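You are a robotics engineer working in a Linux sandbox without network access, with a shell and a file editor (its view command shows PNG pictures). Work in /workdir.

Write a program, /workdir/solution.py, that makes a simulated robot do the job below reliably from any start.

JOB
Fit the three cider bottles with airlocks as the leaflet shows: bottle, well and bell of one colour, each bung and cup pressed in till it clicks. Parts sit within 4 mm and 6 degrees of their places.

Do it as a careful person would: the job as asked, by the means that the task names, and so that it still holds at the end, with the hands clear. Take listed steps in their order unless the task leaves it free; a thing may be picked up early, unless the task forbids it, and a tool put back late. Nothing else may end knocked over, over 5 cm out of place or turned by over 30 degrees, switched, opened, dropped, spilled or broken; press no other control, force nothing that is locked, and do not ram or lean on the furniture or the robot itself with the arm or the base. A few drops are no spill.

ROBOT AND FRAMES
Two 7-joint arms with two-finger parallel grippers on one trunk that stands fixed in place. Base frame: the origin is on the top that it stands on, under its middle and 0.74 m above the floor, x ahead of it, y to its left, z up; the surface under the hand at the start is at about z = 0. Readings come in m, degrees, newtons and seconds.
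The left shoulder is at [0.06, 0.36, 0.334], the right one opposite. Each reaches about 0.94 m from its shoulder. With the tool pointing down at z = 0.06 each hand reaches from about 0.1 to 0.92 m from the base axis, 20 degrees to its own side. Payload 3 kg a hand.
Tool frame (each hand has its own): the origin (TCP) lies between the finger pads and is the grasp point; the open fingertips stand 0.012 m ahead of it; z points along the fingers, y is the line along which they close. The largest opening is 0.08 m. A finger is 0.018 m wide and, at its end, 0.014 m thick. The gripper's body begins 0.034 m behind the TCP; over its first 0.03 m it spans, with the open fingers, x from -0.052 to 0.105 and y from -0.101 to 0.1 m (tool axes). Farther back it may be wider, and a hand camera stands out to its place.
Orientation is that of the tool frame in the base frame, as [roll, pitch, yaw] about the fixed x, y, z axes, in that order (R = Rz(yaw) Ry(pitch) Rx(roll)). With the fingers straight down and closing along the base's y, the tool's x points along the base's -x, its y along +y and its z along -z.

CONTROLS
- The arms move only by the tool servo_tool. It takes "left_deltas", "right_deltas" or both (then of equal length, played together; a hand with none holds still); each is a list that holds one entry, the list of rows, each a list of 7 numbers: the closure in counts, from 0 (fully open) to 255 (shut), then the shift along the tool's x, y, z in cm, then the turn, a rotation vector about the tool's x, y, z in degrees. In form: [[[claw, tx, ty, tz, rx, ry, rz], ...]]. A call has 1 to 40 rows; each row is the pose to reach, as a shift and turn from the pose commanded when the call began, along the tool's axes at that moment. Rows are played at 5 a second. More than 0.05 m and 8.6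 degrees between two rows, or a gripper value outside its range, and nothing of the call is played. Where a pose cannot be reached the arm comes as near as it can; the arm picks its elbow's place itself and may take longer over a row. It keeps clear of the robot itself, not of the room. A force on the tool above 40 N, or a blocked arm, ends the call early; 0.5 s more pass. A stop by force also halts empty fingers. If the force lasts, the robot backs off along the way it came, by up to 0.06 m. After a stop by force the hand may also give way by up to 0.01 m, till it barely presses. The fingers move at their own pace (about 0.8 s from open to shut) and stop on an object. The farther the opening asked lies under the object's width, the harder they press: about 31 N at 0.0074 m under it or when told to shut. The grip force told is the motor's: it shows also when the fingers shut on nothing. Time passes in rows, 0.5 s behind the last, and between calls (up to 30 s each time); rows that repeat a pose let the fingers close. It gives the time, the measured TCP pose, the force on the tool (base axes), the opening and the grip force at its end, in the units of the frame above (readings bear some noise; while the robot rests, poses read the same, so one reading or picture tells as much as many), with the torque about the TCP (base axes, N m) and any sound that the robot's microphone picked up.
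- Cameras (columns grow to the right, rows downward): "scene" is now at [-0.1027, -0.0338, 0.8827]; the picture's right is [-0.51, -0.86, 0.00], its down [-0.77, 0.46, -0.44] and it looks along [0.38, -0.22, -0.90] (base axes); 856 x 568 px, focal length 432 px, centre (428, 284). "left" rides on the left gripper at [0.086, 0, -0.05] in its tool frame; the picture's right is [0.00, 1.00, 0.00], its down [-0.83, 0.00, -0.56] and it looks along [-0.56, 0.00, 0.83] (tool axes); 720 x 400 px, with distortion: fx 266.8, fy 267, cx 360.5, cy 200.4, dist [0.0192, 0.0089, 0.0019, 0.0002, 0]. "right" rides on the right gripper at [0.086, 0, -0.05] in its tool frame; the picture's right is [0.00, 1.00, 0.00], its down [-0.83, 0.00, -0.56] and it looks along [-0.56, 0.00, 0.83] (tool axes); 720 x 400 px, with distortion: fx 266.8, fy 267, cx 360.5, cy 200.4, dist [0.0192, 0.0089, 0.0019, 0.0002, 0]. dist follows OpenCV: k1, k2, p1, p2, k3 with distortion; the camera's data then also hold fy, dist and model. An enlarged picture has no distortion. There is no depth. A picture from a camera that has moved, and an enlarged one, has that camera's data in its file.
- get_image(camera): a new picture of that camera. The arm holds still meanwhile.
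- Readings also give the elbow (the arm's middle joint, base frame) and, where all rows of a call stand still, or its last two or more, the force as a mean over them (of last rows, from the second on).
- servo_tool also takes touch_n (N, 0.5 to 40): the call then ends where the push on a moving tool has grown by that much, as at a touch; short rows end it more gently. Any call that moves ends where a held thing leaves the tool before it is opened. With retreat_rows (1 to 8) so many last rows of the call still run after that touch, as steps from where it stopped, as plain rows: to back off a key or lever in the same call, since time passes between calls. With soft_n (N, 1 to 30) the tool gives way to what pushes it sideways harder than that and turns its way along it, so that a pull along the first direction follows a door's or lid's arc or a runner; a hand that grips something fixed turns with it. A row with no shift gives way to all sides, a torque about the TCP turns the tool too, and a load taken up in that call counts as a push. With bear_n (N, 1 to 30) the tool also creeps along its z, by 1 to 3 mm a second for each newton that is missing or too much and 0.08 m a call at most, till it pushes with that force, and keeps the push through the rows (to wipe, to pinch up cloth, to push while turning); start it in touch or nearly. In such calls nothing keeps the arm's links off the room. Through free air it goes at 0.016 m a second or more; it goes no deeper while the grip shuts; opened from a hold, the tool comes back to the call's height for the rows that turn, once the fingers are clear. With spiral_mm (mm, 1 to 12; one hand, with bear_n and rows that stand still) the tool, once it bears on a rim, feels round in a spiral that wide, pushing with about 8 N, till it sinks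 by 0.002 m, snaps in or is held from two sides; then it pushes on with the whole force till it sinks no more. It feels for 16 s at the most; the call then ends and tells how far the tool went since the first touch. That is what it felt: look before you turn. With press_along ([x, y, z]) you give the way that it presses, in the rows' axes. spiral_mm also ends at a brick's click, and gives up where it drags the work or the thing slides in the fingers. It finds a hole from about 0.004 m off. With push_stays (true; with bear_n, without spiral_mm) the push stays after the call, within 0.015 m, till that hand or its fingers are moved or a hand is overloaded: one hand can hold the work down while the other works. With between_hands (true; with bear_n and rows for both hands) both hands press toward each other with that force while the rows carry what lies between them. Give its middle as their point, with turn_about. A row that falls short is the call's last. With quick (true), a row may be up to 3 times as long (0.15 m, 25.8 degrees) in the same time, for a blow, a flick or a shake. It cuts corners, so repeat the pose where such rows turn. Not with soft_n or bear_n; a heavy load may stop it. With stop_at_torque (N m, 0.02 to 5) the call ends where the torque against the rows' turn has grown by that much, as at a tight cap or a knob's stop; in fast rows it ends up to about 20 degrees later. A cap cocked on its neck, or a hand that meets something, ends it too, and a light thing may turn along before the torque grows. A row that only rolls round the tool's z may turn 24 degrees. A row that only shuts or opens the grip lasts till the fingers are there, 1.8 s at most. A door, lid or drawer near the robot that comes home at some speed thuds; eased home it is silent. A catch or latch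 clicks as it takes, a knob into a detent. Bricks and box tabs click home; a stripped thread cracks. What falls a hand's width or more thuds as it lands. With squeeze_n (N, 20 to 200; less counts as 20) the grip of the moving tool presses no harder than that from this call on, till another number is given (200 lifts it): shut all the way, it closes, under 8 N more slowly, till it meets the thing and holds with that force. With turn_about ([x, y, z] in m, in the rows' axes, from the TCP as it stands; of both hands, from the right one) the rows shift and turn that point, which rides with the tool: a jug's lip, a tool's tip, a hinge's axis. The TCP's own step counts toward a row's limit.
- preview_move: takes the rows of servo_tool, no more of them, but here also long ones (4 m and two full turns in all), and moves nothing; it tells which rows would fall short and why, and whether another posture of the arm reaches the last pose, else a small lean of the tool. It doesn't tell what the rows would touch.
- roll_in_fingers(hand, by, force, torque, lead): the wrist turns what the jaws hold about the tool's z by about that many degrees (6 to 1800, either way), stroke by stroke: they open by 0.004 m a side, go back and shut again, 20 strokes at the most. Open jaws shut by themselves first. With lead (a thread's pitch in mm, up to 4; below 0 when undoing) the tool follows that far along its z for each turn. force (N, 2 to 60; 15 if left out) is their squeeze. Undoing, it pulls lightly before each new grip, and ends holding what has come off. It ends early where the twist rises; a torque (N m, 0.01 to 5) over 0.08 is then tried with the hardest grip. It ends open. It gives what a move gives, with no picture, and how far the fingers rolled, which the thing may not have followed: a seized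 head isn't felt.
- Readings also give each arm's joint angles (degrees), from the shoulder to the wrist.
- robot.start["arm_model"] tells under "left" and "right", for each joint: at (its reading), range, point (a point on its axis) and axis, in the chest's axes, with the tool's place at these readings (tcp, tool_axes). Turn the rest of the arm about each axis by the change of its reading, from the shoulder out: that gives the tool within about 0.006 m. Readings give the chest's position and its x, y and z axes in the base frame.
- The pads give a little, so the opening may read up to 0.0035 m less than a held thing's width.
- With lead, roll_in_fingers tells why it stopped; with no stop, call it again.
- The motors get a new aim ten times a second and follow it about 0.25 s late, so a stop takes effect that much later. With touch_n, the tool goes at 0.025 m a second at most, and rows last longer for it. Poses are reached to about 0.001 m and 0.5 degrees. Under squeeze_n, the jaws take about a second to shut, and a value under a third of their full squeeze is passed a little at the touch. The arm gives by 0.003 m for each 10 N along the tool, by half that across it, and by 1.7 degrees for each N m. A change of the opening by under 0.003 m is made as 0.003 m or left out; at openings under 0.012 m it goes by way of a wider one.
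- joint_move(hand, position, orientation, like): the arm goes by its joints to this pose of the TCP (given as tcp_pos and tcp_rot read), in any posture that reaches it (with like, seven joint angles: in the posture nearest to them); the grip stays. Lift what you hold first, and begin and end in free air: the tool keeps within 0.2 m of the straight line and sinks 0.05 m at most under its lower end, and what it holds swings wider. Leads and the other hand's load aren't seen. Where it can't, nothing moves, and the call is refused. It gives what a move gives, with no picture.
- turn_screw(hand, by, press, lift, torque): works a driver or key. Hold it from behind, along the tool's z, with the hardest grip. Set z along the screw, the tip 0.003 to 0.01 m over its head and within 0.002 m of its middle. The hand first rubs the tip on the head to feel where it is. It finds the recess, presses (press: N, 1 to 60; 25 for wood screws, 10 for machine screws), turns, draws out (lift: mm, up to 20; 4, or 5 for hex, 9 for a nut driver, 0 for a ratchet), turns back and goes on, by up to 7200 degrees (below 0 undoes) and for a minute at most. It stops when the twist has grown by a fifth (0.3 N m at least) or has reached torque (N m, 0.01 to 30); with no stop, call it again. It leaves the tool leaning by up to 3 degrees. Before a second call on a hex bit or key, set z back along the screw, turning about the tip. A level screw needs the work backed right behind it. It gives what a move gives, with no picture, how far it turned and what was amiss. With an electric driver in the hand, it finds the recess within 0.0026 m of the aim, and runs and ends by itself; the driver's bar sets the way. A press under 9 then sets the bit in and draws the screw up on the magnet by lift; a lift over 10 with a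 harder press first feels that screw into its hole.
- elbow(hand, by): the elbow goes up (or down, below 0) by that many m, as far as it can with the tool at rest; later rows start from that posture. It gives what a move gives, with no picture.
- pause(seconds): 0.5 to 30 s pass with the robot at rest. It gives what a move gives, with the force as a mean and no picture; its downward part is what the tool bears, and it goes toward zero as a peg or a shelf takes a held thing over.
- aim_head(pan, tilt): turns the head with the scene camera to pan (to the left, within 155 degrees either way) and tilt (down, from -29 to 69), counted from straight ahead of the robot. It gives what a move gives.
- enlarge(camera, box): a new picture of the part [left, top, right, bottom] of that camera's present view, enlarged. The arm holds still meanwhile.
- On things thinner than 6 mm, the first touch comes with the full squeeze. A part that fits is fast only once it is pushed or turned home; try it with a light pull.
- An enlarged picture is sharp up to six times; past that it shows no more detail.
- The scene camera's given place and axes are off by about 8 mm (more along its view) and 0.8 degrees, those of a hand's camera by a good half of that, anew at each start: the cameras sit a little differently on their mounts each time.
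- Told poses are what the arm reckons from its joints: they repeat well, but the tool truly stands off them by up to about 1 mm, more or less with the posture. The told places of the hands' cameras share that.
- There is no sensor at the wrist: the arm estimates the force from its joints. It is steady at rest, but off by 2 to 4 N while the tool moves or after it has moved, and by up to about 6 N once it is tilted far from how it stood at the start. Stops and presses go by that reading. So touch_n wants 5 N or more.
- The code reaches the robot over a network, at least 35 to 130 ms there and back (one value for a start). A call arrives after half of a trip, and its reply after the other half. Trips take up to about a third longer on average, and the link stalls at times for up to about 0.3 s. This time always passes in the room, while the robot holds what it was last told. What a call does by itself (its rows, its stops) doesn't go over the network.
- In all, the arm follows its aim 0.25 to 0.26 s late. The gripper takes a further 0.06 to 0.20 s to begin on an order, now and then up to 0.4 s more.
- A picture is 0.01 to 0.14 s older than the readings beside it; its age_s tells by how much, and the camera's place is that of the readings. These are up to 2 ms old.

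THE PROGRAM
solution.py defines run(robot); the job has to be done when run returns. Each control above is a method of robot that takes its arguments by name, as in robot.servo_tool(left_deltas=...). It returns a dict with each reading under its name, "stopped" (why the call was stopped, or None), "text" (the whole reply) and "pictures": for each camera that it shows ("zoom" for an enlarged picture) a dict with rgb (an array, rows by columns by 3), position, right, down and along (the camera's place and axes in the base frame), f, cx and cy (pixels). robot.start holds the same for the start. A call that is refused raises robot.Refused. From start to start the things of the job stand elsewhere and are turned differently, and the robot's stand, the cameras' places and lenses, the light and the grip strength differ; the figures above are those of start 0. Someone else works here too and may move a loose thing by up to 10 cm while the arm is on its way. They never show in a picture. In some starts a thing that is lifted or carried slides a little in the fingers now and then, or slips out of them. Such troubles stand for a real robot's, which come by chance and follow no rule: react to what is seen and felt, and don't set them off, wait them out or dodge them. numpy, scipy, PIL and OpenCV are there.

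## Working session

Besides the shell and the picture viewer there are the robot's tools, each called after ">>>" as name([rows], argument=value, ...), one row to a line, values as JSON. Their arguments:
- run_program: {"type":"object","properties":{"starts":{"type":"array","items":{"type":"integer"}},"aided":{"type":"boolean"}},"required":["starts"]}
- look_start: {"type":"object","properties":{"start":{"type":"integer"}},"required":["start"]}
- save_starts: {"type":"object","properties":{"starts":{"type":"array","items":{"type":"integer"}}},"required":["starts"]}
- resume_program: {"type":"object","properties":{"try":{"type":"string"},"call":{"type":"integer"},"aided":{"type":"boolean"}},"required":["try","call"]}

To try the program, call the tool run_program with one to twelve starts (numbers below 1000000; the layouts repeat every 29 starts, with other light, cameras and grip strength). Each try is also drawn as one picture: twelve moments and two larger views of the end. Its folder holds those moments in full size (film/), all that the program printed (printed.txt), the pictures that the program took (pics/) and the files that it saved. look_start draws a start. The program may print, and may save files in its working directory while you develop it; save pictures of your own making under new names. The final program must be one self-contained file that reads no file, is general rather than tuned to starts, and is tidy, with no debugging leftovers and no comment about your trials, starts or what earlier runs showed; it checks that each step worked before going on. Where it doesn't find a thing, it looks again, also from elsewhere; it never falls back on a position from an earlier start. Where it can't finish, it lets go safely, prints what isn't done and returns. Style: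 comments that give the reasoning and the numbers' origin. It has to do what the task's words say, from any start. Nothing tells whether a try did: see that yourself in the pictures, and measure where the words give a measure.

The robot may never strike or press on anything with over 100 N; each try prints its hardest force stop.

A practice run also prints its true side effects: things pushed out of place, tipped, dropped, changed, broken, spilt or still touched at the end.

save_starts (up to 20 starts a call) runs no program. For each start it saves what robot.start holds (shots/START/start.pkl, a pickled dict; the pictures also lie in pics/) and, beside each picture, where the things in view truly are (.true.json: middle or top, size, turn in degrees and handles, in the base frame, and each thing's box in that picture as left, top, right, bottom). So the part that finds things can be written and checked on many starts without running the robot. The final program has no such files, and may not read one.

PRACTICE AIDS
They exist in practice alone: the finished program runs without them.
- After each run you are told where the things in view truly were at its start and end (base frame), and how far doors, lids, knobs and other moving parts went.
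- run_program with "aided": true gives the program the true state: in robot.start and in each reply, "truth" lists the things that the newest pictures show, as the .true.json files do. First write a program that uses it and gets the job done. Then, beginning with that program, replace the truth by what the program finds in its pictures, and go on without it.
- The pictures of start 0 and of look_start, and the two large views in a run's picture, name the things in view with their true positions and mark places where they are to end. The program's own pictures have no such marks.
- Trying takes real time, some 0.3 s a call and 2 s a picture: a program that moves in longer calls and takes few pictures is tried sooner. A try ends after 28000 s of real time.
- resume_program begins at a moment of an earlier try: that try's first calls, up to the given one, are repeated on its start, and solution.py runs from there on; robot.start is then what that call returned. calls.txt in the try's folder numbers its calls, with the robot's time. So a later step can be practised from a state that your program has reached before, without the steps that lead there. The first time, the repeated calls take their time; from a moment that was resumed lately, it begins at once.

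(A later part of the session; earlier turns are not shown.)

```bash
cd /workdir && cat build.sh && wc -l src/*.py && cat src/a_head.py src/b_kin.py src/c_things.py
```

```text
#!/bin/sh
cd /workdir
cat src/a_head.py src/b_kin.py src/c_things.py src/d_plan.py src/d_grasp.py src/e_vision.py src/e_search.py src/f_robot.py src/g_job.py > tmp/kin.py
cat tmp/kin.py src/dev_rec.py src/$1.py > solution.py
    57 src/a_head.py
    66 src/b_kin.py
   257 src/c_things.py
   169 src/d_grasp.py
   188 src/d_plan.py
    46 src/dev_main.py
    23 src/dev_rec.py
   346 src/e_search.py
   265 src/e_vision.py
   156 src/f_robot.py
   533 src/g_job.py
    16 src/p1.py
    33 src/p10.py
    13 src/p11.py
    40 src/p2.py
    70 src/p3.py
     7 src/p4.py
    20 src/p5.py
    17 src/p6.py
    20 src/p7.py
    22 src/p8.py
    32 src/p9.py
    62 src/probe_util.py
  2458 total
import copy
import functools
import heapq
import itertools
import math
import re
from collections import namedtuple

import cv2
import numpy as np
from scipy.optimize import least_squares
from scipy.sparse.csgraph import dijkstra
from scipy.spatial.distance import cdist
from scipy.spatial.transform import Rotation

UP = np.array([0.0, 0.0, 1.0])
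SIDES = ("left", "right")


def unit(v):
    v = np.asarray(v, float)
    return v / np.maximum(np.linalg.norm(v, axis=-1, keepdims=True), 1e-12)


def turn(axis, degrees):
    return Rotation.from_rotvec(unit(axis) * math.radians(degrees)).as_matrix()


def angle_between(a, b):
    return math.degrees(math.acos(np.clip(unit(a) @ unit(b), -1, 1)))


def pose(R, p):
    T = np.zeros(np.broadcast_shapes(np.shape(R)[:-2], np.shape(p)[:-1]) + (4, 4))
    T[..., :3, :3], T[..., :3, 3], T[..., 3, 3] = R, p, 1
    return T


def shifted(T, d):
    """The pose T moved by d along the base axes."""
    return pose(T[..., :3, :3], T[..., :3, 3] + d)


def apply(T, points):
    return np.asarray(points) @ T[:3, :3].T + T[:3, 3]


def across(axis):
    """Two unit vectors square to the axis and to each other."""
    u = unit(np.cross(axis, UP if abs(axis[2]) < 0.9 else [1.0, 0, 0]))
    return u, np.cross(axis, u)


def pointing(axis):
    """A rotation that takes z to the axis."""
    return np.stack([*across(axis), axis], 1)


# ---------------------------------------------------------------- kinematics
# Link table (modified Denavit-Hartenberg: a, d, twist) as read off robot.start["arm_model"].
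LINKS = [(0, 0.334, 0), (0, 0, -90), (0, 0.316, 90), (0.0825, 0, 90),
         (-0.0825, 0.384, -90), (0, 0, 90), (0.088, 0.207, 90)]
BASE = {"left": np.array([0.06, 0.36, 0.0]), "right": np.array([0.06, -0.36, 0.0])}
# Table angle = sign * reading + offset; the left arm counts its rolling joints the other way round.
SIGN = {"left": np.array([-1, 1, -1, -1, -1, -1, -1]), "right": np.array([1, 1, 1, -1, 1, -1, 1])}
OFFSET = np.array([0, 0, 0, 0, 0, 180, 180])
Q_LOW = np.array([-164, -99, -164, 6, -164, -33, -209.0])
Q_HIGH = np.array([164, 99, 164, 174, 164, 179, 119.0])


def link(i, theta):
    a, d, twist = LINKS[i]
    ca, sa = round(math.cos(math.radians(twist))), round(math.sin(math.radians(twist)))
    c, s = np.cos(theta), np.sin(theta)
    T = np.zeros(np.shape(theta) + (4, 4))
    T[..., 0, 0], T[..., 0, 1], T[..., 0, 3] = c, -s, a
    T[..., 1, 0], T[..., 1, 1], T[..., 1, 2], T[..., 1, 3] = s * ca, c * ca, -sa, -sa * d
    T[..., 2, 0], T[..., 2, 1], T[..., 2, 2], T[..., 2, 3] = s * sa, c * sa, ca, ca * d
    T[..., 3, 3] = 1
    return T


def frames(side, q):
    """The seven link frames for joint readings q (..., 7); the last one is the tool's."""
    theta = np.radians(SIGN[side] * np.asarray(q, float) + OFFSET)
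    T, out = pose(np.eye(3), BASE[side]), []
    for i in range(7):
        T = T @ link(i, theta[..., i])
        out.append(T)
    return np.stack(out, -3)


def postures(side, T, last):
    """Closed-form inverse kinematics: for tool poses T (..., 4, 4) and readings of the last joint
    (...), the four postures (..., 4, 7), NaN where there is none within the joints' ranges."""
    t7 = np.radians(SIGN[side][6] * last + OFFSET[6])
    T6 = T @ np.linalg.inv(link(6, t7))
    R6 = T6[..., :3, :3]
    v = np.einsum("...ji,...j->...i", R6, BASE[side] + [0, 0, LINKS[0][1]] - T6[..., :3, 3])
    d3, a, d5 = LINKS[2][1], LINKS[3][0], LINKS[4][1]
    upper, fore = math.hypot(d3, a), math.hypot(d5, a)
    out = []
    with np.errstate(invalid="ignore"):
        # The distance from shoulder to wrist fixes the elbow, ...
        inner = np.arccos((upper ** 2 + fore ** 2 - (v ** 2).sum(-1)) / (2 * upper * fore))
        t4 = inner + math.atan2(d3, a) + math.atan2(d5, a) - 2 * np.pi
        wx = a - a * np.cos(t4) - d3 * np.sin(t4)
        wy = -d5 + a * np.sin(t4) - d3 * np.cos(t4)
        # ... the shoulder's bearing from the wrist fixes joints 5 and 6, and the rest turns the shoulder.
        s5 = np.arcsin(v[..., 2] / wx)
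        for t5 in (s5, np.pi - s5):
            t6 = np.arctan2(wy, wx * np.cos(t5)) - np.arctan2(v[..., 1], v[..., 0])
            R = R6 @ np.swapaxes((link(3, t4) @ link(4, t5) @ link(5, t6))[..., :3, :3], -1, -2)
            for k in (1, -1):
                t1 = np.arctan2(k * R[..., 1, 2], k * R[..., 0, 2])
                t2 = k * np.arccos(np.clip(R[..., 2, 2], -1, 1))
                t3 = np.arctan2(k * R[..., 2, 1], -k * R[..., 2, 0])
                out.append(np.stack(np.broadcast_arrays(t1, t2, t3, t4, t5, t6, t7), -1))
        q = (np.degrees(np.stack(out, -2)) - OFFSET) * SIGN[side]
        q = (q - Q_LOW) % 360 + Q_LOW
        q[~(q <= Q_HIGH).all(-1)] = np.nan
    return q

# ---------------------------------------------------------------- shapes
class Solid:
    """A solid that is given by a plane outline in mm; distances to the outline are kept in a table."""

    def __init__(self, outline, cell):
        self.outline, self.cell = np.array(outline, float) / 1000, cell
        self.low, self.high = self.outline.min(0) - 0.03, self.outline.max(0) + 0.03
        axes = [np.arange(a, b + cell, cell) for a, b in zip(self.low, self.high)]
        p = np.stack(np.meshgrid(*axes, indexing="ij"), -1)
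        distance, inside = np.full(p.shape[:2], np.inf), np.zeros(p.shape[:2], bool)
        for a, b in zip(self.outline, np.roll(self.outline, -1, 0)):
            if a[1] != b[1]:
                crossing = a[0] + (p[..., 1] - a[1]) * (b[0] - a[0]) / (b[1] - a[1])
                inside ^= ((a[1] > p[..., 1]) != (b[1] > p[..., 1])) & (p[..., 0] < crossing)
            if a[0] or b[0]:
                t = np.clip((p - a) @ (b - a) / ((b - a) @ (b - a)), 0, 1)
                distance = np.minimum(distance, np.linalg.norm(p - a - t[..., None] * (b - a), axis=-1))
        self.table = np.where(inside, -distance, distance)

    def plane_distance(self, u, v):
        p = np.stack([u, v], -1)
        near = np.clip(p, self.low, self.high)
        index = np.rint((near - self.low) / self.cell).astype(int)
        d = self.table[index[..., 0], index[..., 1]]
        return np.where(d > 0, np.sqrt(d ** 2 + ((p - near) ** 2).sum(-1)), d)


class Lathe(Solid):
    """An outline (radius, height), run anticlockwise and turned about z."""

    def __init__(self, outline, cell=0.0004):
        super().__init__(outline, cell)
        r, (h0, h1) = self.outline[:, 0].max(), (self.outline[:, 1].min(), self.outline[:, 1].max())
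        self.box = np.array([[-r, -r, h0], [r, r, h1]])

    def distance(self, p):
        return self.plane_distance(np.hypot(p[..., 0], p[..., 1]), p[..., 2])

    def skin(self, spacing):
        """Points all over its surface."""
        rings = []
        for a, b in zip(self.outline, np.roll(self.outline, -1, 0)):
            for r, h in np.linspace(a, b, 1 + int(np.linalg.norm(b - a) / spacing), endpoint=False):
                angles = np.linspace(0, 2 * np.pi, 1 + int(2 * np.pi * r / spacing), endpoint=False)
                rings.append(np.stack([r * np.cos(angles), r * np.sin(angles), np.full_like(angles, h)], 1))
        return np.concatenate(rings)

    def edges(self, eye, spacing):
        """Points and tangents on the lines that a picture from the eye may show: the rings at the
        outline's corners, and the two limbs of each cone between them."""
        points, tangents = [], []
        before, after = np.roll(self.outline, 1, 0), np.roll(self.outline, -1, 0)
        for last, (r, h), (r2, h2) in zip(before, self.outline, after):
            if r > 0 and (r2, h2) != (r, h) and angle_between([r, h] - last, [r2 - r, h2 - h]) > 25:
                a = np.linspace(0, 2 * np.pi, max(8, int(2 * np.pi * r / spacing)), endpoint=False)
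                points.append(np.stack([r * np.cos(a), r * np.sin(a), np.full_like(a, h)], 1))
                tangents.append(np.stack([-np.sin(a), np.cos(a), 0 * a], 1))
            if h2 > h and r > 0:
                cosine = (r + (eye[2] - h) * (r2 - r) / (h2 - h)) / max(math.hypot(eye[0], eye[1]), 1e-6)
                count = int(round(math.hypot(r2 - r, h2 - h) / spacing))
                for way in (1, -1) if abs(cosine) < 0.97 and count else ():
                    a = math.atan2(eye[1], eye[0]) + way * math.acos(cosine)
                    start = np.array([r * math.cos(a), r * math.sin(a), h])
                    line = np.array([r2 * math.cos(a), r2 * math.sin(a), h2]) - start
                    points.append(start + (np.arange(count)[:, None] + 0.5) / count * line)
                    tangents.append(np.tile(unit(line), (count, 1)))
        return np.concatenate(points), np.concatenate(tangents)


class Prism(Solid):
    """An outline (x, z), drawn out along y to the given length in mm."""

    def __init__(self, outline, length):
        super().__init__(outline, 0.001)
        self.half = length / 2000
        (x0, z0), (x1, z1) = self.outline.min(0), self.outline.max(0)
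        self.box = np.array([[x0, -self.half, z0], [x1, self.half, z1]])

    def distance(self, p):
        a, b = self.plane_distance(p[..., 0], p[..., 2]), np.abs(p[..., 1]) - self.half
        return np.hypot(np.maximum(a, 0), np.maximum(b, 0)) + np.minimum(np.maximum(a, b), 0)

    def edges(self, eye, spacing):
        points, tangents = [], []
        for (x, z), (x2, z2) in zip(self.outline, np.roll(self.outline, -1, 0)):
            for y, end in ((-self.half, (x2, -self.half, z2)), (self.half, (x2, self.half, z2)),
                           (-self.half, (x, self.half, z))):
                line = np.subtract(end, (x, y, z))
                count = int(np.linalg.norm(line) / spacing / 2)
                points.append((x, y, z) + (np.arange(count)[:, None] + 0.5) / max(count, 1) * line)
                tangents.append(np.tile(unit(line), (count, 1)))
        return np.concatenate(points), np.concatenate(tangents)


def slab(width, length, height):
    return Prism([(-width / 2, 0), (width / 2, 0), (width / 2, height), (-width / 2, height)], length)


def tube(inner, outer, height):
    return Lathe([(inner, 0), (outer, 0), (outer, height), (inner, height)])


def at(solid, x=0.0, y=0.0, z=0.0):
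    return solid, np.array([x, y, z])


# Sizes in mm, measured in close-up pictures. A part's z runs from its foot to its top, as it is fitted.
WELL = Lathe([(30.5, 0), (37.5, 0), (37.5, 30), (34, 30), (30.5, 25)])
WELL_PITCH, RACK_TOP, BOARD_TOP = 0.1, 0.016, 0.015
SOCKETS = ((-0.076, tube(9.5, 16, 16)), (-0.001, tube(12.5, 19, 16)), (0.074, tube(5, 12, 16)))
SOLIDS = {
    "bottle": [at(Lathe([(0, 0), (26, 0), (28.5, 5), (28.5, 103), (26, 118), (13, 148), (13, 158), (14.3, 160),
                         (14.3, 166), (13, 168), (0, 168)])), at(tube(28, 29, 51), z=0.049)],
    "bung": [at(Lathe([(4.7, 0), (7.3, 0), (9, 4), (9, 15), (15.5, 15), (15.5, 32), (6.2, 32), (4.7, 29)]))],
    "cup": [at(Lathe([(0, 0), (2.8, 0), (4.3, 3), (4.3, 15), (8.7, 15), (8.7, 23), (18.7, 31), (18.7, 77),
                      (16.5, 77), (16.5, 33), (0, 33)]))],
    "bell": [at(Lathe([(10, 0), (12, 0), (12, 22), (15.5, 28), (15.5, 36), (20.5, 36), (20.5, 40), (9, 40),
                       (9, 56), (0, 56), (0, 34), (10, 34)]))],
    "rack": [at(slab(110, 320, 16))] + [at(WELL, y=k * WELL_PITCH, z=RACK_TOP) for k in (-1, 0, 1)],
    "board": [at(slab(230, 230, 15))] + [at(s, x, y, BOARD_TOP) for x, s in SOCKETS for y in (-0.075, 0, 0.075)],
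    "leaflet": [at(Prism([(-96, 0), (96, 0), (55, 265)], 420))],
    "foot": [at(Prism([(-155, 0), (75, 0), (75, 18), (-155, 18)], 190)),
             at(Prism([(-155, 0), (0, 0), (0, 140), (-60, 140), (-155, 85)], 150)),
             at(Lathe([(0, 0), (80, 0), (58, 140), (58, 270), (0, 270)], 0.002))],
    # The room round an arm's foot that the robot keeps both arms out of, as preview_move tells it.
    "guard": [at(Lathe([(0, 0), (105, 0), (105, 150), (96, 175), (96, 270), (0, 270)], 0.001))],
}
COLOURS = ("green", "yellow", "red")
ORDER = ("bottle", "bung", "cup", "bell")  # the leaflet's steps
DEPTHS = {"bottle": 0.03, "bung": 0.015, "cup": 0.015, "bell": 0.036}  # how deep each sits in what is under it
BERTHS = {"leaflet": 0.008, "bottle": 0.008}  # extra room kept round what a touch would topple
GUARD = 0.025  # the robot stops this far short of its own links


class Thing:
    """Something on the table: its kind, its colour if that matters, and the pose T of its foot."""

    def __init__(self, kind, T, colour=None):
        self.kind, self.T, self.colour, self.solids = kind, T, colour, SOLIDS[kind]
        corners = np.concatenate([solid.box + offset for solid, offset in self.solids])
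        self.middle, self.size = (corners.min(0) + corners.max(0)) / 2, np.ptp(corners, axis=0)
        self.radius = np.linalg.norm(self.size) / 2
        self.berth = BERTHS.get(kind, 0.0) if T[2, 3] < RACK_TOP / 2 else 0.0  # a well keeps a bottle from toppling

    def __str__(self):
        return f"{self.colour} {self.kind}" if self.colour else self.kind

    @property
    def centre(self):
        return apply(self.T, self.middle)

    @property
    def axis(self):
        return unit(self.T[:3, 2])

    def moved(self, T):
        return Thing(self.kind, T, self.colour)

    def distance(self, points):
        p = apply(np.linalg.inv(self.T), points)
        return np.min([solid.distance(p - offset) for solid, offset in self.solids], 0)

    def edges(self, eye, spacing):
        """Points and tangents, in the thing's own axes, on its lines as seen from the eye."""
        eye = apply(np.linalg.inv(self.T), eye)
        lines = [(solid.edges(eye - offset, spacing), offset) for solid, offset in self.solids]
        return np.concatenate([p + offset for (p, _), offset in lines]), np.concatenate([t for (_, t), _ in lines])

    def hides(self, points, eye):
        """Which of the points it hides from the eye, found by marching along the lines of sight."""
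        hidden, rays = np.zeros(len(points), bool), unit(eye - points)
        nearest = ((self.centre - points) * rays).sum(1)
        aside = np.linalg.norm(points + rays * nearest[:, None] - self.centre, axis=1)
        close = np.flatnonzero((aside < self.radius) & (nearest > -self.radius))
        way = np.maximum(nearest[close] - self.radius, 0.0015)
        for step in range(12 if len(close) else 0):
            d = self.distance(points[close] + rays[close] * way[:, None])
            hidden[close] |= d < -0.0005
            way += np.maximum(d, 0.001 + step * self.radius / 120)
        return hidden


class Balls:
    """An obstacle made of spheres (x, y, z, radius)."""

    def __init__(self, balls, berth=GUARD):
        self.balls, self.berth = np.asarray(balls, float), berth
        self.centre = self.balls[:, :3].mean(0)
        self.radius = (np.linalg.norm(self.balls[:, :3] - self.centre, axis=1) + self.balls[:, 3]).max()

    def distance(self, points):
        return (cdist(points, self.balls[:, :3]) - self.balls[:, 3]).min(1)


def chain(start, end, count):
    return np.linspace(start, end, count).tolist()


# Spheres (x, y, z, radius) that cover the first six links, each in its link's frame.
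LINK_BALLS = [
    [(0, -0.07, 0, 0.062), (0, -0.04, -0.06, 0.06), (0, 0, -0.13, 0.06)],
    [(0, 0, 0.07, 0.062), (0, -0.06, 0.04, 0.06), (0, -0.12, 0.01, 0.06), (0, -0.18, 0, 0.058)],
    [(0, 0, -0.08, 0.062), (0.04, 0.03, -0.035, 0.062), (0.0825, 0.058, 0, 0.06)],
    [(0, 0, 0.058, 0.06), (-0.04, 0.04, 0.03, 0.062), (-0.0825, 0.09, 0, 0.062)],
    [(0, 0, -0.23, 0.062), (0, 0.04, -0.18, 0.055), (0, 0.07, -0.135, 0.043), (0, 0.085, -0.09, 0.038),
     (0, 0.088, -0.045, 0.043), (0, 0.082, 0, 0.053)],
    [(0, 0, 0, 0.056), (0.045, 0.01, 0, 0.052), (0.088, 0.036, 0, 0.048), (0.088, -0.015, 0, 0.048)],
]
ARM_BALLS = np.concatenate(LINK_BALLS)
ARM_LINK = np.repeat(np.arange(6), [len(balls) for balls in LINK_BALLS])
# The gripper in tool axes: body, flange, the box opposite the camera, the camera and its stalk.
PALM_BALLS = np.array(
    chain((0, -0.085, -0.053, 0.02), (0, 0.085, -0.053, 0.02), 9)
    + chain((0, -0.075, -0.08, 0.029), (0, 0.075, -0.08, 0.029), 5)
    + [(0, 0, -0.135, 0.048), (0, -0.062, -0.13, 0.03)]
    + [(-0.043, y, z, 0.011) for y in (-0.008, 0.008) for z in (-0.052, -0.08)]
    + [(0.091, 0, -0.066, 0.026), (0.06, 0, -0.085, 0.014), (0.04, 0, -0.098, 0.014)])
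WIDEST = [0, 8, 9, 13, 15, 20]  # those that stand out far enough to meet the own arm
# One finger, with y counted from its pad: 18 mm wide, 15 mm thick at the tip, 27 mm at the root.
FINGER_BALLS = np.array(
    [(x, y, z, 0.003) for x in (-0.0058, 0, 0.0058) for y in (0.003, 0.012) for z in (0.0095, 0.001, -0.007)]
    + [(0, 0.012, -0.017, 0.011), (0, 0.016, -0.028, 0.012)])
PAD, TIP = 0.003, 0.0125  # how far the pads' middle and the fingertips lie ahead of the TCP
FULL_OPEN = 0.08
# The post of the head, with its foot and bracket, and the head.
POST = Balls([(0, 0, 0.03, 0.052), (0.02, 0, 0.09, 0.045), (0.065, 0, 0.105, 0.035), (-0.11, 0, 0.88, 0.1)]
             + chain((-0.03, 0, 0.1, 0.045), (-0.15, 0, 0.83, 0.036), 16), 0.008)
FEET, GUARDS = ([Thing(kind, pose(np.eye(3), BASE[side])) for side in SIDES] for kind in ("foot", "guard"))


def hand_balls(opening, load=None):
    """The hand's spheres in tool axes; load is a Thing whose pose is given in those axes."""
    finger = FINGER_BALLS + [0, opening / 2, 0, 0]
    balls = [PALM_BALLS, finger, finger * [1, -1, 1, 1]]
    if load is not None:
        r, height = load.size[0] / 2, load.size[2]
        heights = np.linspace(r * 0.6, height - r * 0.6, 2 + int(height / r))
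        balls.append(np.c_[apply(load.T, np.outer(heights, UP)), np.full(len(heights), r * 1.15)])
    return np.concatenate(balls)


def carried(T, points):
    """Points (n, 3) taken along by each of the poses T (..., 4, 4)."""
    return points @ np.swapaxes(T[..., :3, :3], -1, -2) + T[..., None, :3, 3]


def arm_centres(F):
    """The centres of ARM_BALLS for link frames F."""
    return np.concatenate([carried(F[..., i, :, :], ARM_BALLS[ARM_LINK == i, :3]) for i in range(6)], -2)


def body_balls(side, q, hand):
    """All spheres of one arm and its hand, in the base frame."""
    F = frames(side, q)
    return np.concatenate([np.c_[arm_centres(F), ARM_BALLS[:, 3]], np.c_[apply(F[6], hand[:, :3]), hand[:, 3]]])
```

```bash
cd /workdir && cat src/d_plan.py src/d_grasp.py
```

```text
# ---------------------------------------------------------------- planning
HOME = np.array([0, -20, 0, 130, 0, 65, -45.0])  # elbow up, fingers down, the last joint at mid range
SPAN = np.array([90, 70, 90, 120, 90, 90, 150.0])  # how far from HOME a joint begins to look contorted
PACE = np.array([1, 1, 1, 1, 1, 1, 0.6])  # the last joint swings little, so its travel counts less
PARKED = np.array([-55, -35, 0, 115, 0, 100, -45.0])  # swung to its own side, the hand over 0.5 m up
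WALLS = np.array([0.76, 0.78])  # the room's walls stand beyond this x and y
FAR = 0.06  # gaps wider than this are all alike
# Tries at a route: how many postures to sample, the gap kept on the way (the arm follows a planned posture
# only to within some degrees), and by how much a narrower gap at an end has to widen with each degree.
ATTEMPTS = ((60, 0.03, 0.0005), (300, 0.03, 0.0005), (300, 0.02, 0.0002))


def shortfall(value, least, ample):
    """A cost that is 0 from ample on, grows to 1 at least, and is infinite below that."""
    with np.errstate(invalid="ignore"):
        return np.where(value >= least, np.clip((ample - value) / (ample - least), 0, 1) ** 2, np.inf)


def travel(a, b):
    return np.abs((a - b) * PACE).max(-1)


def posture_cost(q):
    """Keeps joints off their limits, and the arm from stretching out or folding the hand onto the forearm."""
    margin = np.minimum(q - np.maximum(Q_LOW, [-180, -180, -180, 25, -180, -180, -220]),
                        np.minimum(Q_HIGH, [180, 180, 180, 180, 180, 160, 180]) - q)
    cost = 2 * shortfall(margin, 2.5, 14).sum(-1) + 0.25 * (((q - HOME) / SPAN) ** 2).sum(-1)
    return np.where(np.isnan(cost), np.inf, cost)


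def slide(side, q, shift, steps=8):
    """The postures (steps, n, 7) through which servo_tool takes q (n, 7) when it shifts the tool in a
    straight line: it uses the least joint motion."""
    F = frames(side, q)
    start, path = F[:, 6], []
    for step in range(1, steps + 1):
        axes = F[..., :3, 2] * SIGN[side][:, None]
        J = np.concatenate([np.cross(axes, F[:, 6:, :3, 3] - F[..., :3, 3]), axes], -1)
        twist = 0.5 * np.cross(F[:, 6, :3, :3], start[:, :3, :3], axis=1).sum(-1)
        error = np.concatenate([start[:, :3, 3] + shift * step / steps - F[:, 6, :3, 3], twist], -1)
        gain = np.linalg.solve(np.swapaxes(J, 1, 2) @ J + 1e-5 * np.eye(6), error[..., None])
        q = q + np.degrees(J @ gain)[..., 0]
        F = frames(side, q)
        path.append(q)
    path = np.array(path)
    path[:, np.linalg.norm(start[:, :3, 3] + shift - F[:, 6, :3, 3], axis=1) > 0.006] = np.nan
    return path


def shortest_way(nodes, free):
    """The postures that lead from the first of the nodes to the second, or None. An edge is checked only
    once it lies on the shortest way; each stop costs like 20 degrees."""
    length = cdist(nodes * PACE, nodes * PACE) ** 1.2 + 20 ** 1.2
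    length[0, 1], checked = np.inf, set()
    for _ in range(200):
        far, before = dijkstra(length, indices=0, return_predecessors=True)
        if np.isinf(far[1]):
            break
        way = [1]
        while way[0]:
            way.insert(0, before[way[0]])
        for i, j in zip(way, way[1:]):
            if (i, j) not in checked and not free(nodes[i], nodes[j]):
                length[i, j] = length[j, i] = np.inf
                break
            checked.add((i, j))
        else:
            return list(nodes[way[1:]])
    return None


class Scope:
    """What one arm can do among the obstacles, while the other arm stands as the spheres other tell.
    The tool poses in failed have gone wrong before, and delay is the cost of bringing this arm into play."""

    def __init__(self, side, obstacles, other, failed=(), delay=0.0):
        self.side, self.obstacles, self.other, self.failed, self.delay = side, obstacles, other, failed, delay

    def without(self, *things):
        return Scope(self.side, [o for o in self.obstacles if o not in things], self.other, self.failed, self.delay)

    def misgivings(self, T):
        """A cost for tool poses that are much like one that has failed."""
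        cost = np.zeros(len(T))
        for F in self.failed:
            alike = (T[:, :3, :3] * F[:3, :3]).sum((1, 2)) > 1 + 2 * math.cos(math.radians(25))
            cost += 3 * (alike & (np.linalg.norm(T[:, :3, 3] - F[:3, 3], axis=1) < 0.015))
        return cost

    def gap(self, centres, radii, trust=1.0):
        """The least distance to any obstacle of each set of spheres (..., n, 3). The table's height is known
        better than any place, so its distance may be counted trust times."""
        p, r = centres.reshape(-1, 3), np.broadcast_to(radii, centres.shape[:-1]).ravel()
        gap = np.minimum(np.minimum((p[:, 2] - r) * trust, (WALLS - p[:, :2]).min(1) - r), FAR)
        square = (p ** 2).sum(1)
        for thing in (POST, *GUARDS, self.other, *self.obstacles):
            c = thing.centre
            near = np.flatnonzero(square - 2 * (p @ c) + c @ c < (thing.radius + FAR + r) ** 2)
            if len(near):
                gap[near] = np.minimum(gap[near], thing.distance(p[near]) - r[near] - thing.berth)
        return gap.reshape(centres.shape[:-1]).min(-1)

    def hand_gap(self, T, hand, trust=1.0):
        return self.gap(carried(T, hand[:, :3]), hand[:, 3], trust)

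    def arm_gap(self, q, trust=1.0):
        """The least distance of the links to the obstacles, and of the wrist and palm to the own arm. The
        robot guards against the latter itself, so that distance may be counted trust times."""
        F = frames(self.side, q)
        links, radii = arm_centres(F), ARM_BALLS[:, 3]
        palm, palm_radii = carried(F[..., 6, :, :], PALM_BALLS[WIDEST, :3]), PALM_BALLS[WIDEST, 3]
        gap = self.gap(links[..., ARM_LINK >= 2, :], radii[ARM_LINK >= 2])
        for a, ra, near, slack in ((palm, palm_radii, ARM_LINK <= 1, -0.015), (palm, palm_radii, ARM_LINK == 4, 0.015),
                                   (links[..., ARM_LINK >= 4, :], radii[ARM_LINK >= 4], ARM_LINK <= 1, -0.005)):
            d = np.linalg.norm(a[..., None, :] - links[..., None, near, :], axis=-1) - ra[:, None] - radii[near]
            gap = np.minimum(gap, trust * (d.min((-1, -2)) + slack))
        return gap

    def arm_cost(self, q):
        cost = posture_cost(q)
        fine = np.isfinite(cost)
        if fine.any():
            cost[fine] += 2 * shortfall(self.arm_gap(q[fine]), 0.008, 0.045)
        return cost

    def reach(self, T, shifts=(), keep=2):
        """The best postures for the tool poses T (n, 4, 4) from which the tool can also make each of the
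        straight shifts (n, 3). Returns the index of the pose, the cost, and the posture at the pose and at
        the end of each shift."""
        q = postures(self.side, T[:, None], np.arange(-200, 115, 9.0)).reshape(len(T), -1, 7)
        cost = posture_cost(q)
        best = np.argsort(cost, 1)[:, :14]
        q = np.take_along_axis(q, best[..., None], 1)
        cost = self.arm_cost(q)
        best = np.argsort(cost, 1)[:, :keep]
        index, rank = np.nonzero(np.isfinite(np.take_along_axis(cost, best, 1)))
        q, cost = q[index, best[index, rank]], cost[index, best[index, rank]]
        ends = [q]
        for shift in shifts:
            path = slide(self.side, q, np.broadcast_to(shift, (len(T), 3))[index])
            cost = np.maximum(cost, self.arm_cost(path[1::2]).max(0))
            ends.append(path[-1])
        fine = np.isfinite(cost)
        return index[fine], cost[fine], np.array(ends)[:, fine]

    def route(self, start, goal, hand, upright=None):
        """Postures that lead from start to goal by straight lines of the joints, or None. The tool-axes
        direction upright, if given, stays within 15 degrees of the vertical."""
        def gaps(q):
            T = frames(self.side, q)[..., 6, :, :]
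            gap = np.minimum(self.arm_gap(q, 3), self.hand_gap(T, hand))
            return gap if upright is None else np.where(T[..., 2, :3] @ upright > math.cos(0.26), gap, -1)

        def clear(q):
            # Near both ends the gap is what it is, and has to widen from there.
            near = np.minimum(start_gap + widening * travel(q, start), goal_gap + widening * travel(q, goal))
            return gaps(q) >= np.minimum(near - 0.002, transit)

        def free(a, b):
            return clear(np.linspace(a, b, 2 + int(travel(a, b) / 2.5))).all()

        start_gap, goal_gap = gaps(np.array([start, goal]))
        rng = np.random.default_rng(0)
        for count, transit, widening in ATTEMPTS:
            if free(start, goal):
                return [goal]
            nodes = self.stepping_stones(start, goal, count, rng)
            way = shortest_way(np.concatenate([[start, goal], nodes[clear(nodes)]]), free)
            if way:
                return way
        return None

    def stepping_stones(self, start, goal, count, rng):
        """Postures to go by: raised from both ends, raised from the line between them, and strewn about it."""
        ends = np.repeat([start, goal], 6, 0)
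        raised = slide(self.side, ends, np.outer(np.tile(np.arange(1, 7) * 0.05, 2), UP))[-1]
        between = start + rng.random((count, 1)) * (goal - start)
        strewn = between + rng.random((count, 1)) * (HOME - between) * 0.6 + rng.normal(0, 14, (count, 7))
        T = frames(self.side, np.where(rng.random((count, 1)) < 0.5, start, goal))[:, 6]
        spun = Rotation.from_rotvec(np.outer(rng.normal(0, 1.0, count), UP)).as_matrix() @ T[:, :3, :3]
        places = frames(self.side, between)[:, 6, :3, 3] + rng.normal(0, 0.07, (count, 3))
        places[:, 2] = rng.uniform(0.3, 0.55, count)
        q = postures(self.side, pose(spun, places)[:, None], np.arange(-200, 115, 9.0)).reshape(count, -1, 7)
        level = q[np.arange(count), np.argmin(posture_cost(q) + np.nan_to_num(travel(q, between[:, None])) / 60, 1)]
        nodes = np.concatenate([raised, strewn, level])
        return nodes[np.isfinite(posture_cost(nodes))]



# ---------------------------------------------------------------- choosing grasps
# Grips square to a part's axis: the height of the pads' middle, the part's width there (m), and a cost.
GRIPS = {
    "bottle": [(0.156, 0.0286, 0)],
    "bung": [(0.0265, 0.031, 0), (0.03, 0.031, 0.5), (0.0225, 0.031, 0.2), (0.005, 0.018, 0.6)],
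    "cup": [(0.052, 0.0374, 0), (0.059, 0.0374, 0.15), (0.066, 0.0374, 0.35), (0.073, 0.0374, 0.9),
            (0.045, 0.0374, 0.1), (0.038, 0.0374, 0.4), (0.012, 0.0174, 0.6)],
    "bell": [(0.0515, 0.018, 0), (0.054, 0.018, 0.3), (0.011, 0.024, 0.3), (0.038, 0.041, 1.5)],
}
# Pairs of opposite corners of a part's outline (mm), and a cost: grips that will do to move it out of a tight spot.
CORNERS = {
    "bottle": [],
    "bung": [((0, 32), (0, 0), 0), ((15.5, 32), (-15.5, 15), 0.3), ((15.5, 32), (-9, 4), 0.6)],
    "cup": [((18.7, 77), (-18.7, 31), 0.3), ((0, 77), (0, 0), 3)],
    "bell": [((0, 56), (0, 0), 0), ((20.5, 38), (-12, 0), 0.6)],
}
MARGINS = ((0.018, 0.0), (0.012, 0.25), (0.007, 0.9))  # how much wider than the part the fingers open, and the cost
BACK = 0.09  # the hand comes in, and leaves, along its fingers from this far off
LIFT = {"bottle": 0.11, "bung": 0.08, "cup": 0.08, "bell": 0.08}  # clears wells and lying parts
HOVER = 0.03  # of a part's foot over the rim that it is to enter

# T is the part's pose in tool axes; a pinch takes it lightly, with the very fingertips.
Hold = namedtuple("Hold", "T width cost pinch", defaults=[False])
# A tool pose with the hand's opening there, and the postures BACK from it and straight above it.
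Stance = namedtuple("Stance", "cost hold T opening back above")
# The poses that will do for a part, the height that it comes down from, and the part that takes it, if any.
Goal = namedtuple("Goal", "poses rise base")
Move = namedtuple("Move", "cost side part goal pick place")


def holds(kind, pairs, offsets, step):
    """The ways to hold a part between pairs of points of its outline, with the hand slanted about the line
    between them in steps (degrees). The offsets tell how far that line may lie off the pads' middle, along
    the tool's x and z, and at what cost."""
    out = []
    for (a, b, cost), (x, z, extra), slant in itertools.product(pairs, offsets, np.arange(180, -180, -step)):
        width, skew = math.dist(a, b), math.degrees(math.atan2(b[1] - a[1], a[0] - b[0]))
        R = turn([0, 1, 0], 180 - slant) @ turn([1, 0, 0], skew)
        T, hand = pose(R, [x, 0, PAD + z] - R @ np.r_[0, np.add(a, b) / 2]), hand_balls(width + 0.004)
        if z and (kind == "bottle" or not 40 < abs(slant) < 140):
            continue
        if (Thing(kind, T).distance(hand[:, :3]) - hand[:, 3]).min() > 0.001:
            # From above, a push runs along the fingers and the camera sees the part from the side.
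            awkward = (2.0 if kind in ("bottle", "bung") else 0.5) * (min(abs(slant), 120) / 90) ** 2
            out.append(Hold(T, width, cost + extra + min(awkward, 1.2)))
    return out


def square_pairs(kind):
    return [((width / 2, height), (-width / 2, height), cost) for height, width, cost in GRIPS[kind]]


def makeshifts(kind):
    """Holds that are tried only where the ordinary ones have little room: finer slants, the pads' edges, and
    the corners. A bung may also be pinched by its top edge, which is all that stands out of a well: those holds
    put the pads' lowest corners level with that edge, and the hand feels its way down from there."""
    pairs = square_pairs(kind)
    for a, b, cost in CORNERS[kind]:
        pairs += [(*np.array([a, b]) / 1000, cost), (*np.array([b, a]) * [-0.001, 0.001], cost)]
    found = holds(kind, pairs, ((0, 0, 2), (0, 0.005, 2.5), (0.005, 0, 3), (-0.005, 0, 3)), 7.5)
    for slant in np.arange(-45, 76, 7.5) if kind == "bung" else ():
        R = turn([0, 1, 0], 180 - slant)
        found.append(Hold(pose(R, [-0.007 * np.sign(slant), 0, TIP] - R @ (0.0322 * UP)), 0.031, 4 + abs(slant) / 60, True))
    return found


HOLDS = {kind: holds(kind, square_pairs(kind), ((0, 0, 0), (0, 0.005, 0.7)), 15) for kind in ORDER}
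ALL_HOLDS = {kind: HOLDS[kind] + makeshifts(kind) for kind in ORDER}


def spun(T, step=10):
    """The pose of a round part, turned about its axis in steps; the first has its y level."""
    R = pointing(unit(T[:3, 2]))
    return pose(np.array([R @ turn(UP, a) for a in range(-90, 270, step)]), T[:3, 3])


def swung(T, axis, foot):
    """The pose of a round part with that axis and foot, turned as little as may be from the pose T."""
    return pose(Rotation.align_vectors([unit(axis)], T[None, :3, 2])[0].as_matrix() @ T[:3, :3], foot)


def aligned(tool, held, seat):
    """The tool pose, turned as little as may be from tool, that brings the round part held to the seat."""
    return swung(tool @ held, seat[:3, 2], seat[:3, 3]) @ np.linalg.inv(held)


def hand_costs(scope, hold, T, rise):
    """For each tool pose: the cost of the little room that the hand has there, on its way in and on its
    way up, and the best opening."""
    cost, opening, shut = np.full(len(T), np.inf), np.zeros(len(T)), np.zeros(len(T))
    near = np.flatnonzero(carried(T, PALM_BALLS[WIDEST, :3])[..., 2].min(1) > 0.02)
    for z in (0, rise / 2, rise):
        if len(near):
            gap = scope.hand_gap(shifted(T[near], z * UP), hand_balls(hold.width), 2)
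            shut[near] = np.minimum(shut[near], gap) if z else gap
            near = near[gap > 0.0015]
    for margin, extra in MARGINS:
        near, wide = np.flatnonzero((shut > 0.0015) & (cost > extra)), min(hold.width + margin, FULL_OPEN)
        if len(near):
            way = np.array([shifted(T[near], -d * T[near, :3, 2]) for d in (0, 0.015, 0.04, BACK)])
            least = np.minimum(shut[near], scope.hand_gap(way, hand_balls(wide), 2).min(0))
            value = extra + 3 * shortfall(least, 0.0015, 0.012)
            better = value < cost[near]
            cost[near[better]], opening[near[better]] = value[better], wide
    return cost, opening


def picking(scope, hold, part, step=10):
    """The tool poses that take the part in that hold, with their hand_costs."""
    T = spun(part.T, step) @ np.linalg.inv(hold.T)
    return T, *hand_costs(scope, hold, T, LIFT[part.kind])


def placing(scope, hold, goal):
    """The tool poses that put a held part at the goal, with their hand_costs. The fingers may come right up to
    the base: if they meet it in the last millimetres, the part is in, and can be pressed from above."""
    T = goal.poses @ np.linalg.inv(hold.T)
    cost, opening = hand_costs(scope.without(goal.base), hold, T, goal.rise)
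    if goal.base is not None:
        hand = hand_balls(hold.width)
        cost = cost + 6 * shortfall((goal.base.distance(apply(T[0], hand[:, :3])) - hand[:, 3]).min(), -0.004, 0.003)
    return T, cost, opening


def stances(scope, hold, T, cost, opening, rise):
    """The tool poses, with their hand_costs, that the arm can take: the cheapest first."""
    fine = np.flatnonzero(np.isfinite(cost))
    if not len(fine):
        return []
    index, effort, (_, back, above) = scope.reach(T[fine], [-BACK * T[fine, :3, 2], rise * UP])
    effort = effort + (cost + scope.misgivings(T))[fine[index]]
    return sorted((Stance(e, hold, T[k], opening[k], b, a) for k, e, b, a in zip(fine[index], effort, back, above)),
                  key=lambda stance: stance.cost)


class Grasps:
    """The ways in which the arms can take one part in one of the holds, worked out as they are asked for."""

    def __init__(self, scopes, part, choice):
        self.scopes, self.part, self.holds = [scope.without(part) for scope in scopes], part, choice[part.kind]
        self.room = functools.cache(lambda k: picking(self.scopes[0], self.holds[k], part, 10 if choice is HOLDS else 5))
        self.picks = functools.cache(lambda k, scope: stances(scope, self.holds[k], *self.room(k), LIFT[part.kind]))

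    def exist(self):
        return any(self.picks(k, scope) for k in range(len(self.holds)) for scope in self.scopes)

    def best_move(self, goal, bound=np.inf):
        """The cheapest way, under the bound, to take the part to the goal, or None. The room for the hand is
        quick to tell, so the arm's postures are worked out only for holds that may still win."""
        queue, best, patience = sorted((hold.cost, k, None) for k, hold in enumerate(self.holds)), None, 12
        # Two postures cost about 0.6 at best; a move that is hardly cheaper is not worth the search.
        while queue and patience and queue[0][0] + 0.6 < 0.85 * bound:
            _, k, place = heapq.heappop(queue)
            hold, room = self.holds[k], self.room(k)[1].min()
            if place is None:
                if hold.cost + room < bound:
                    place = placing(self.scopes[0], hold, goal)
                    heapq.heappush(queue, (hold.cost + room + place[1].min(), k, place))
                continue
            for scope in self.scopes:
                picks = self.picks(k, scope)[:6]
                for a, b in itertools.product(picks, stances(scope, hold, *place, goal.rise)[:12] if picks else []):
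                    cost = hold.cost + a.cost + b.cost + travel(a.above, b.above) / 250 + scope.delay
                    if cost < bound:
                        best, bound = Move(cost, scope.side, self.part, goal, a, b), cost
            patience -= best is not None
        return best
```

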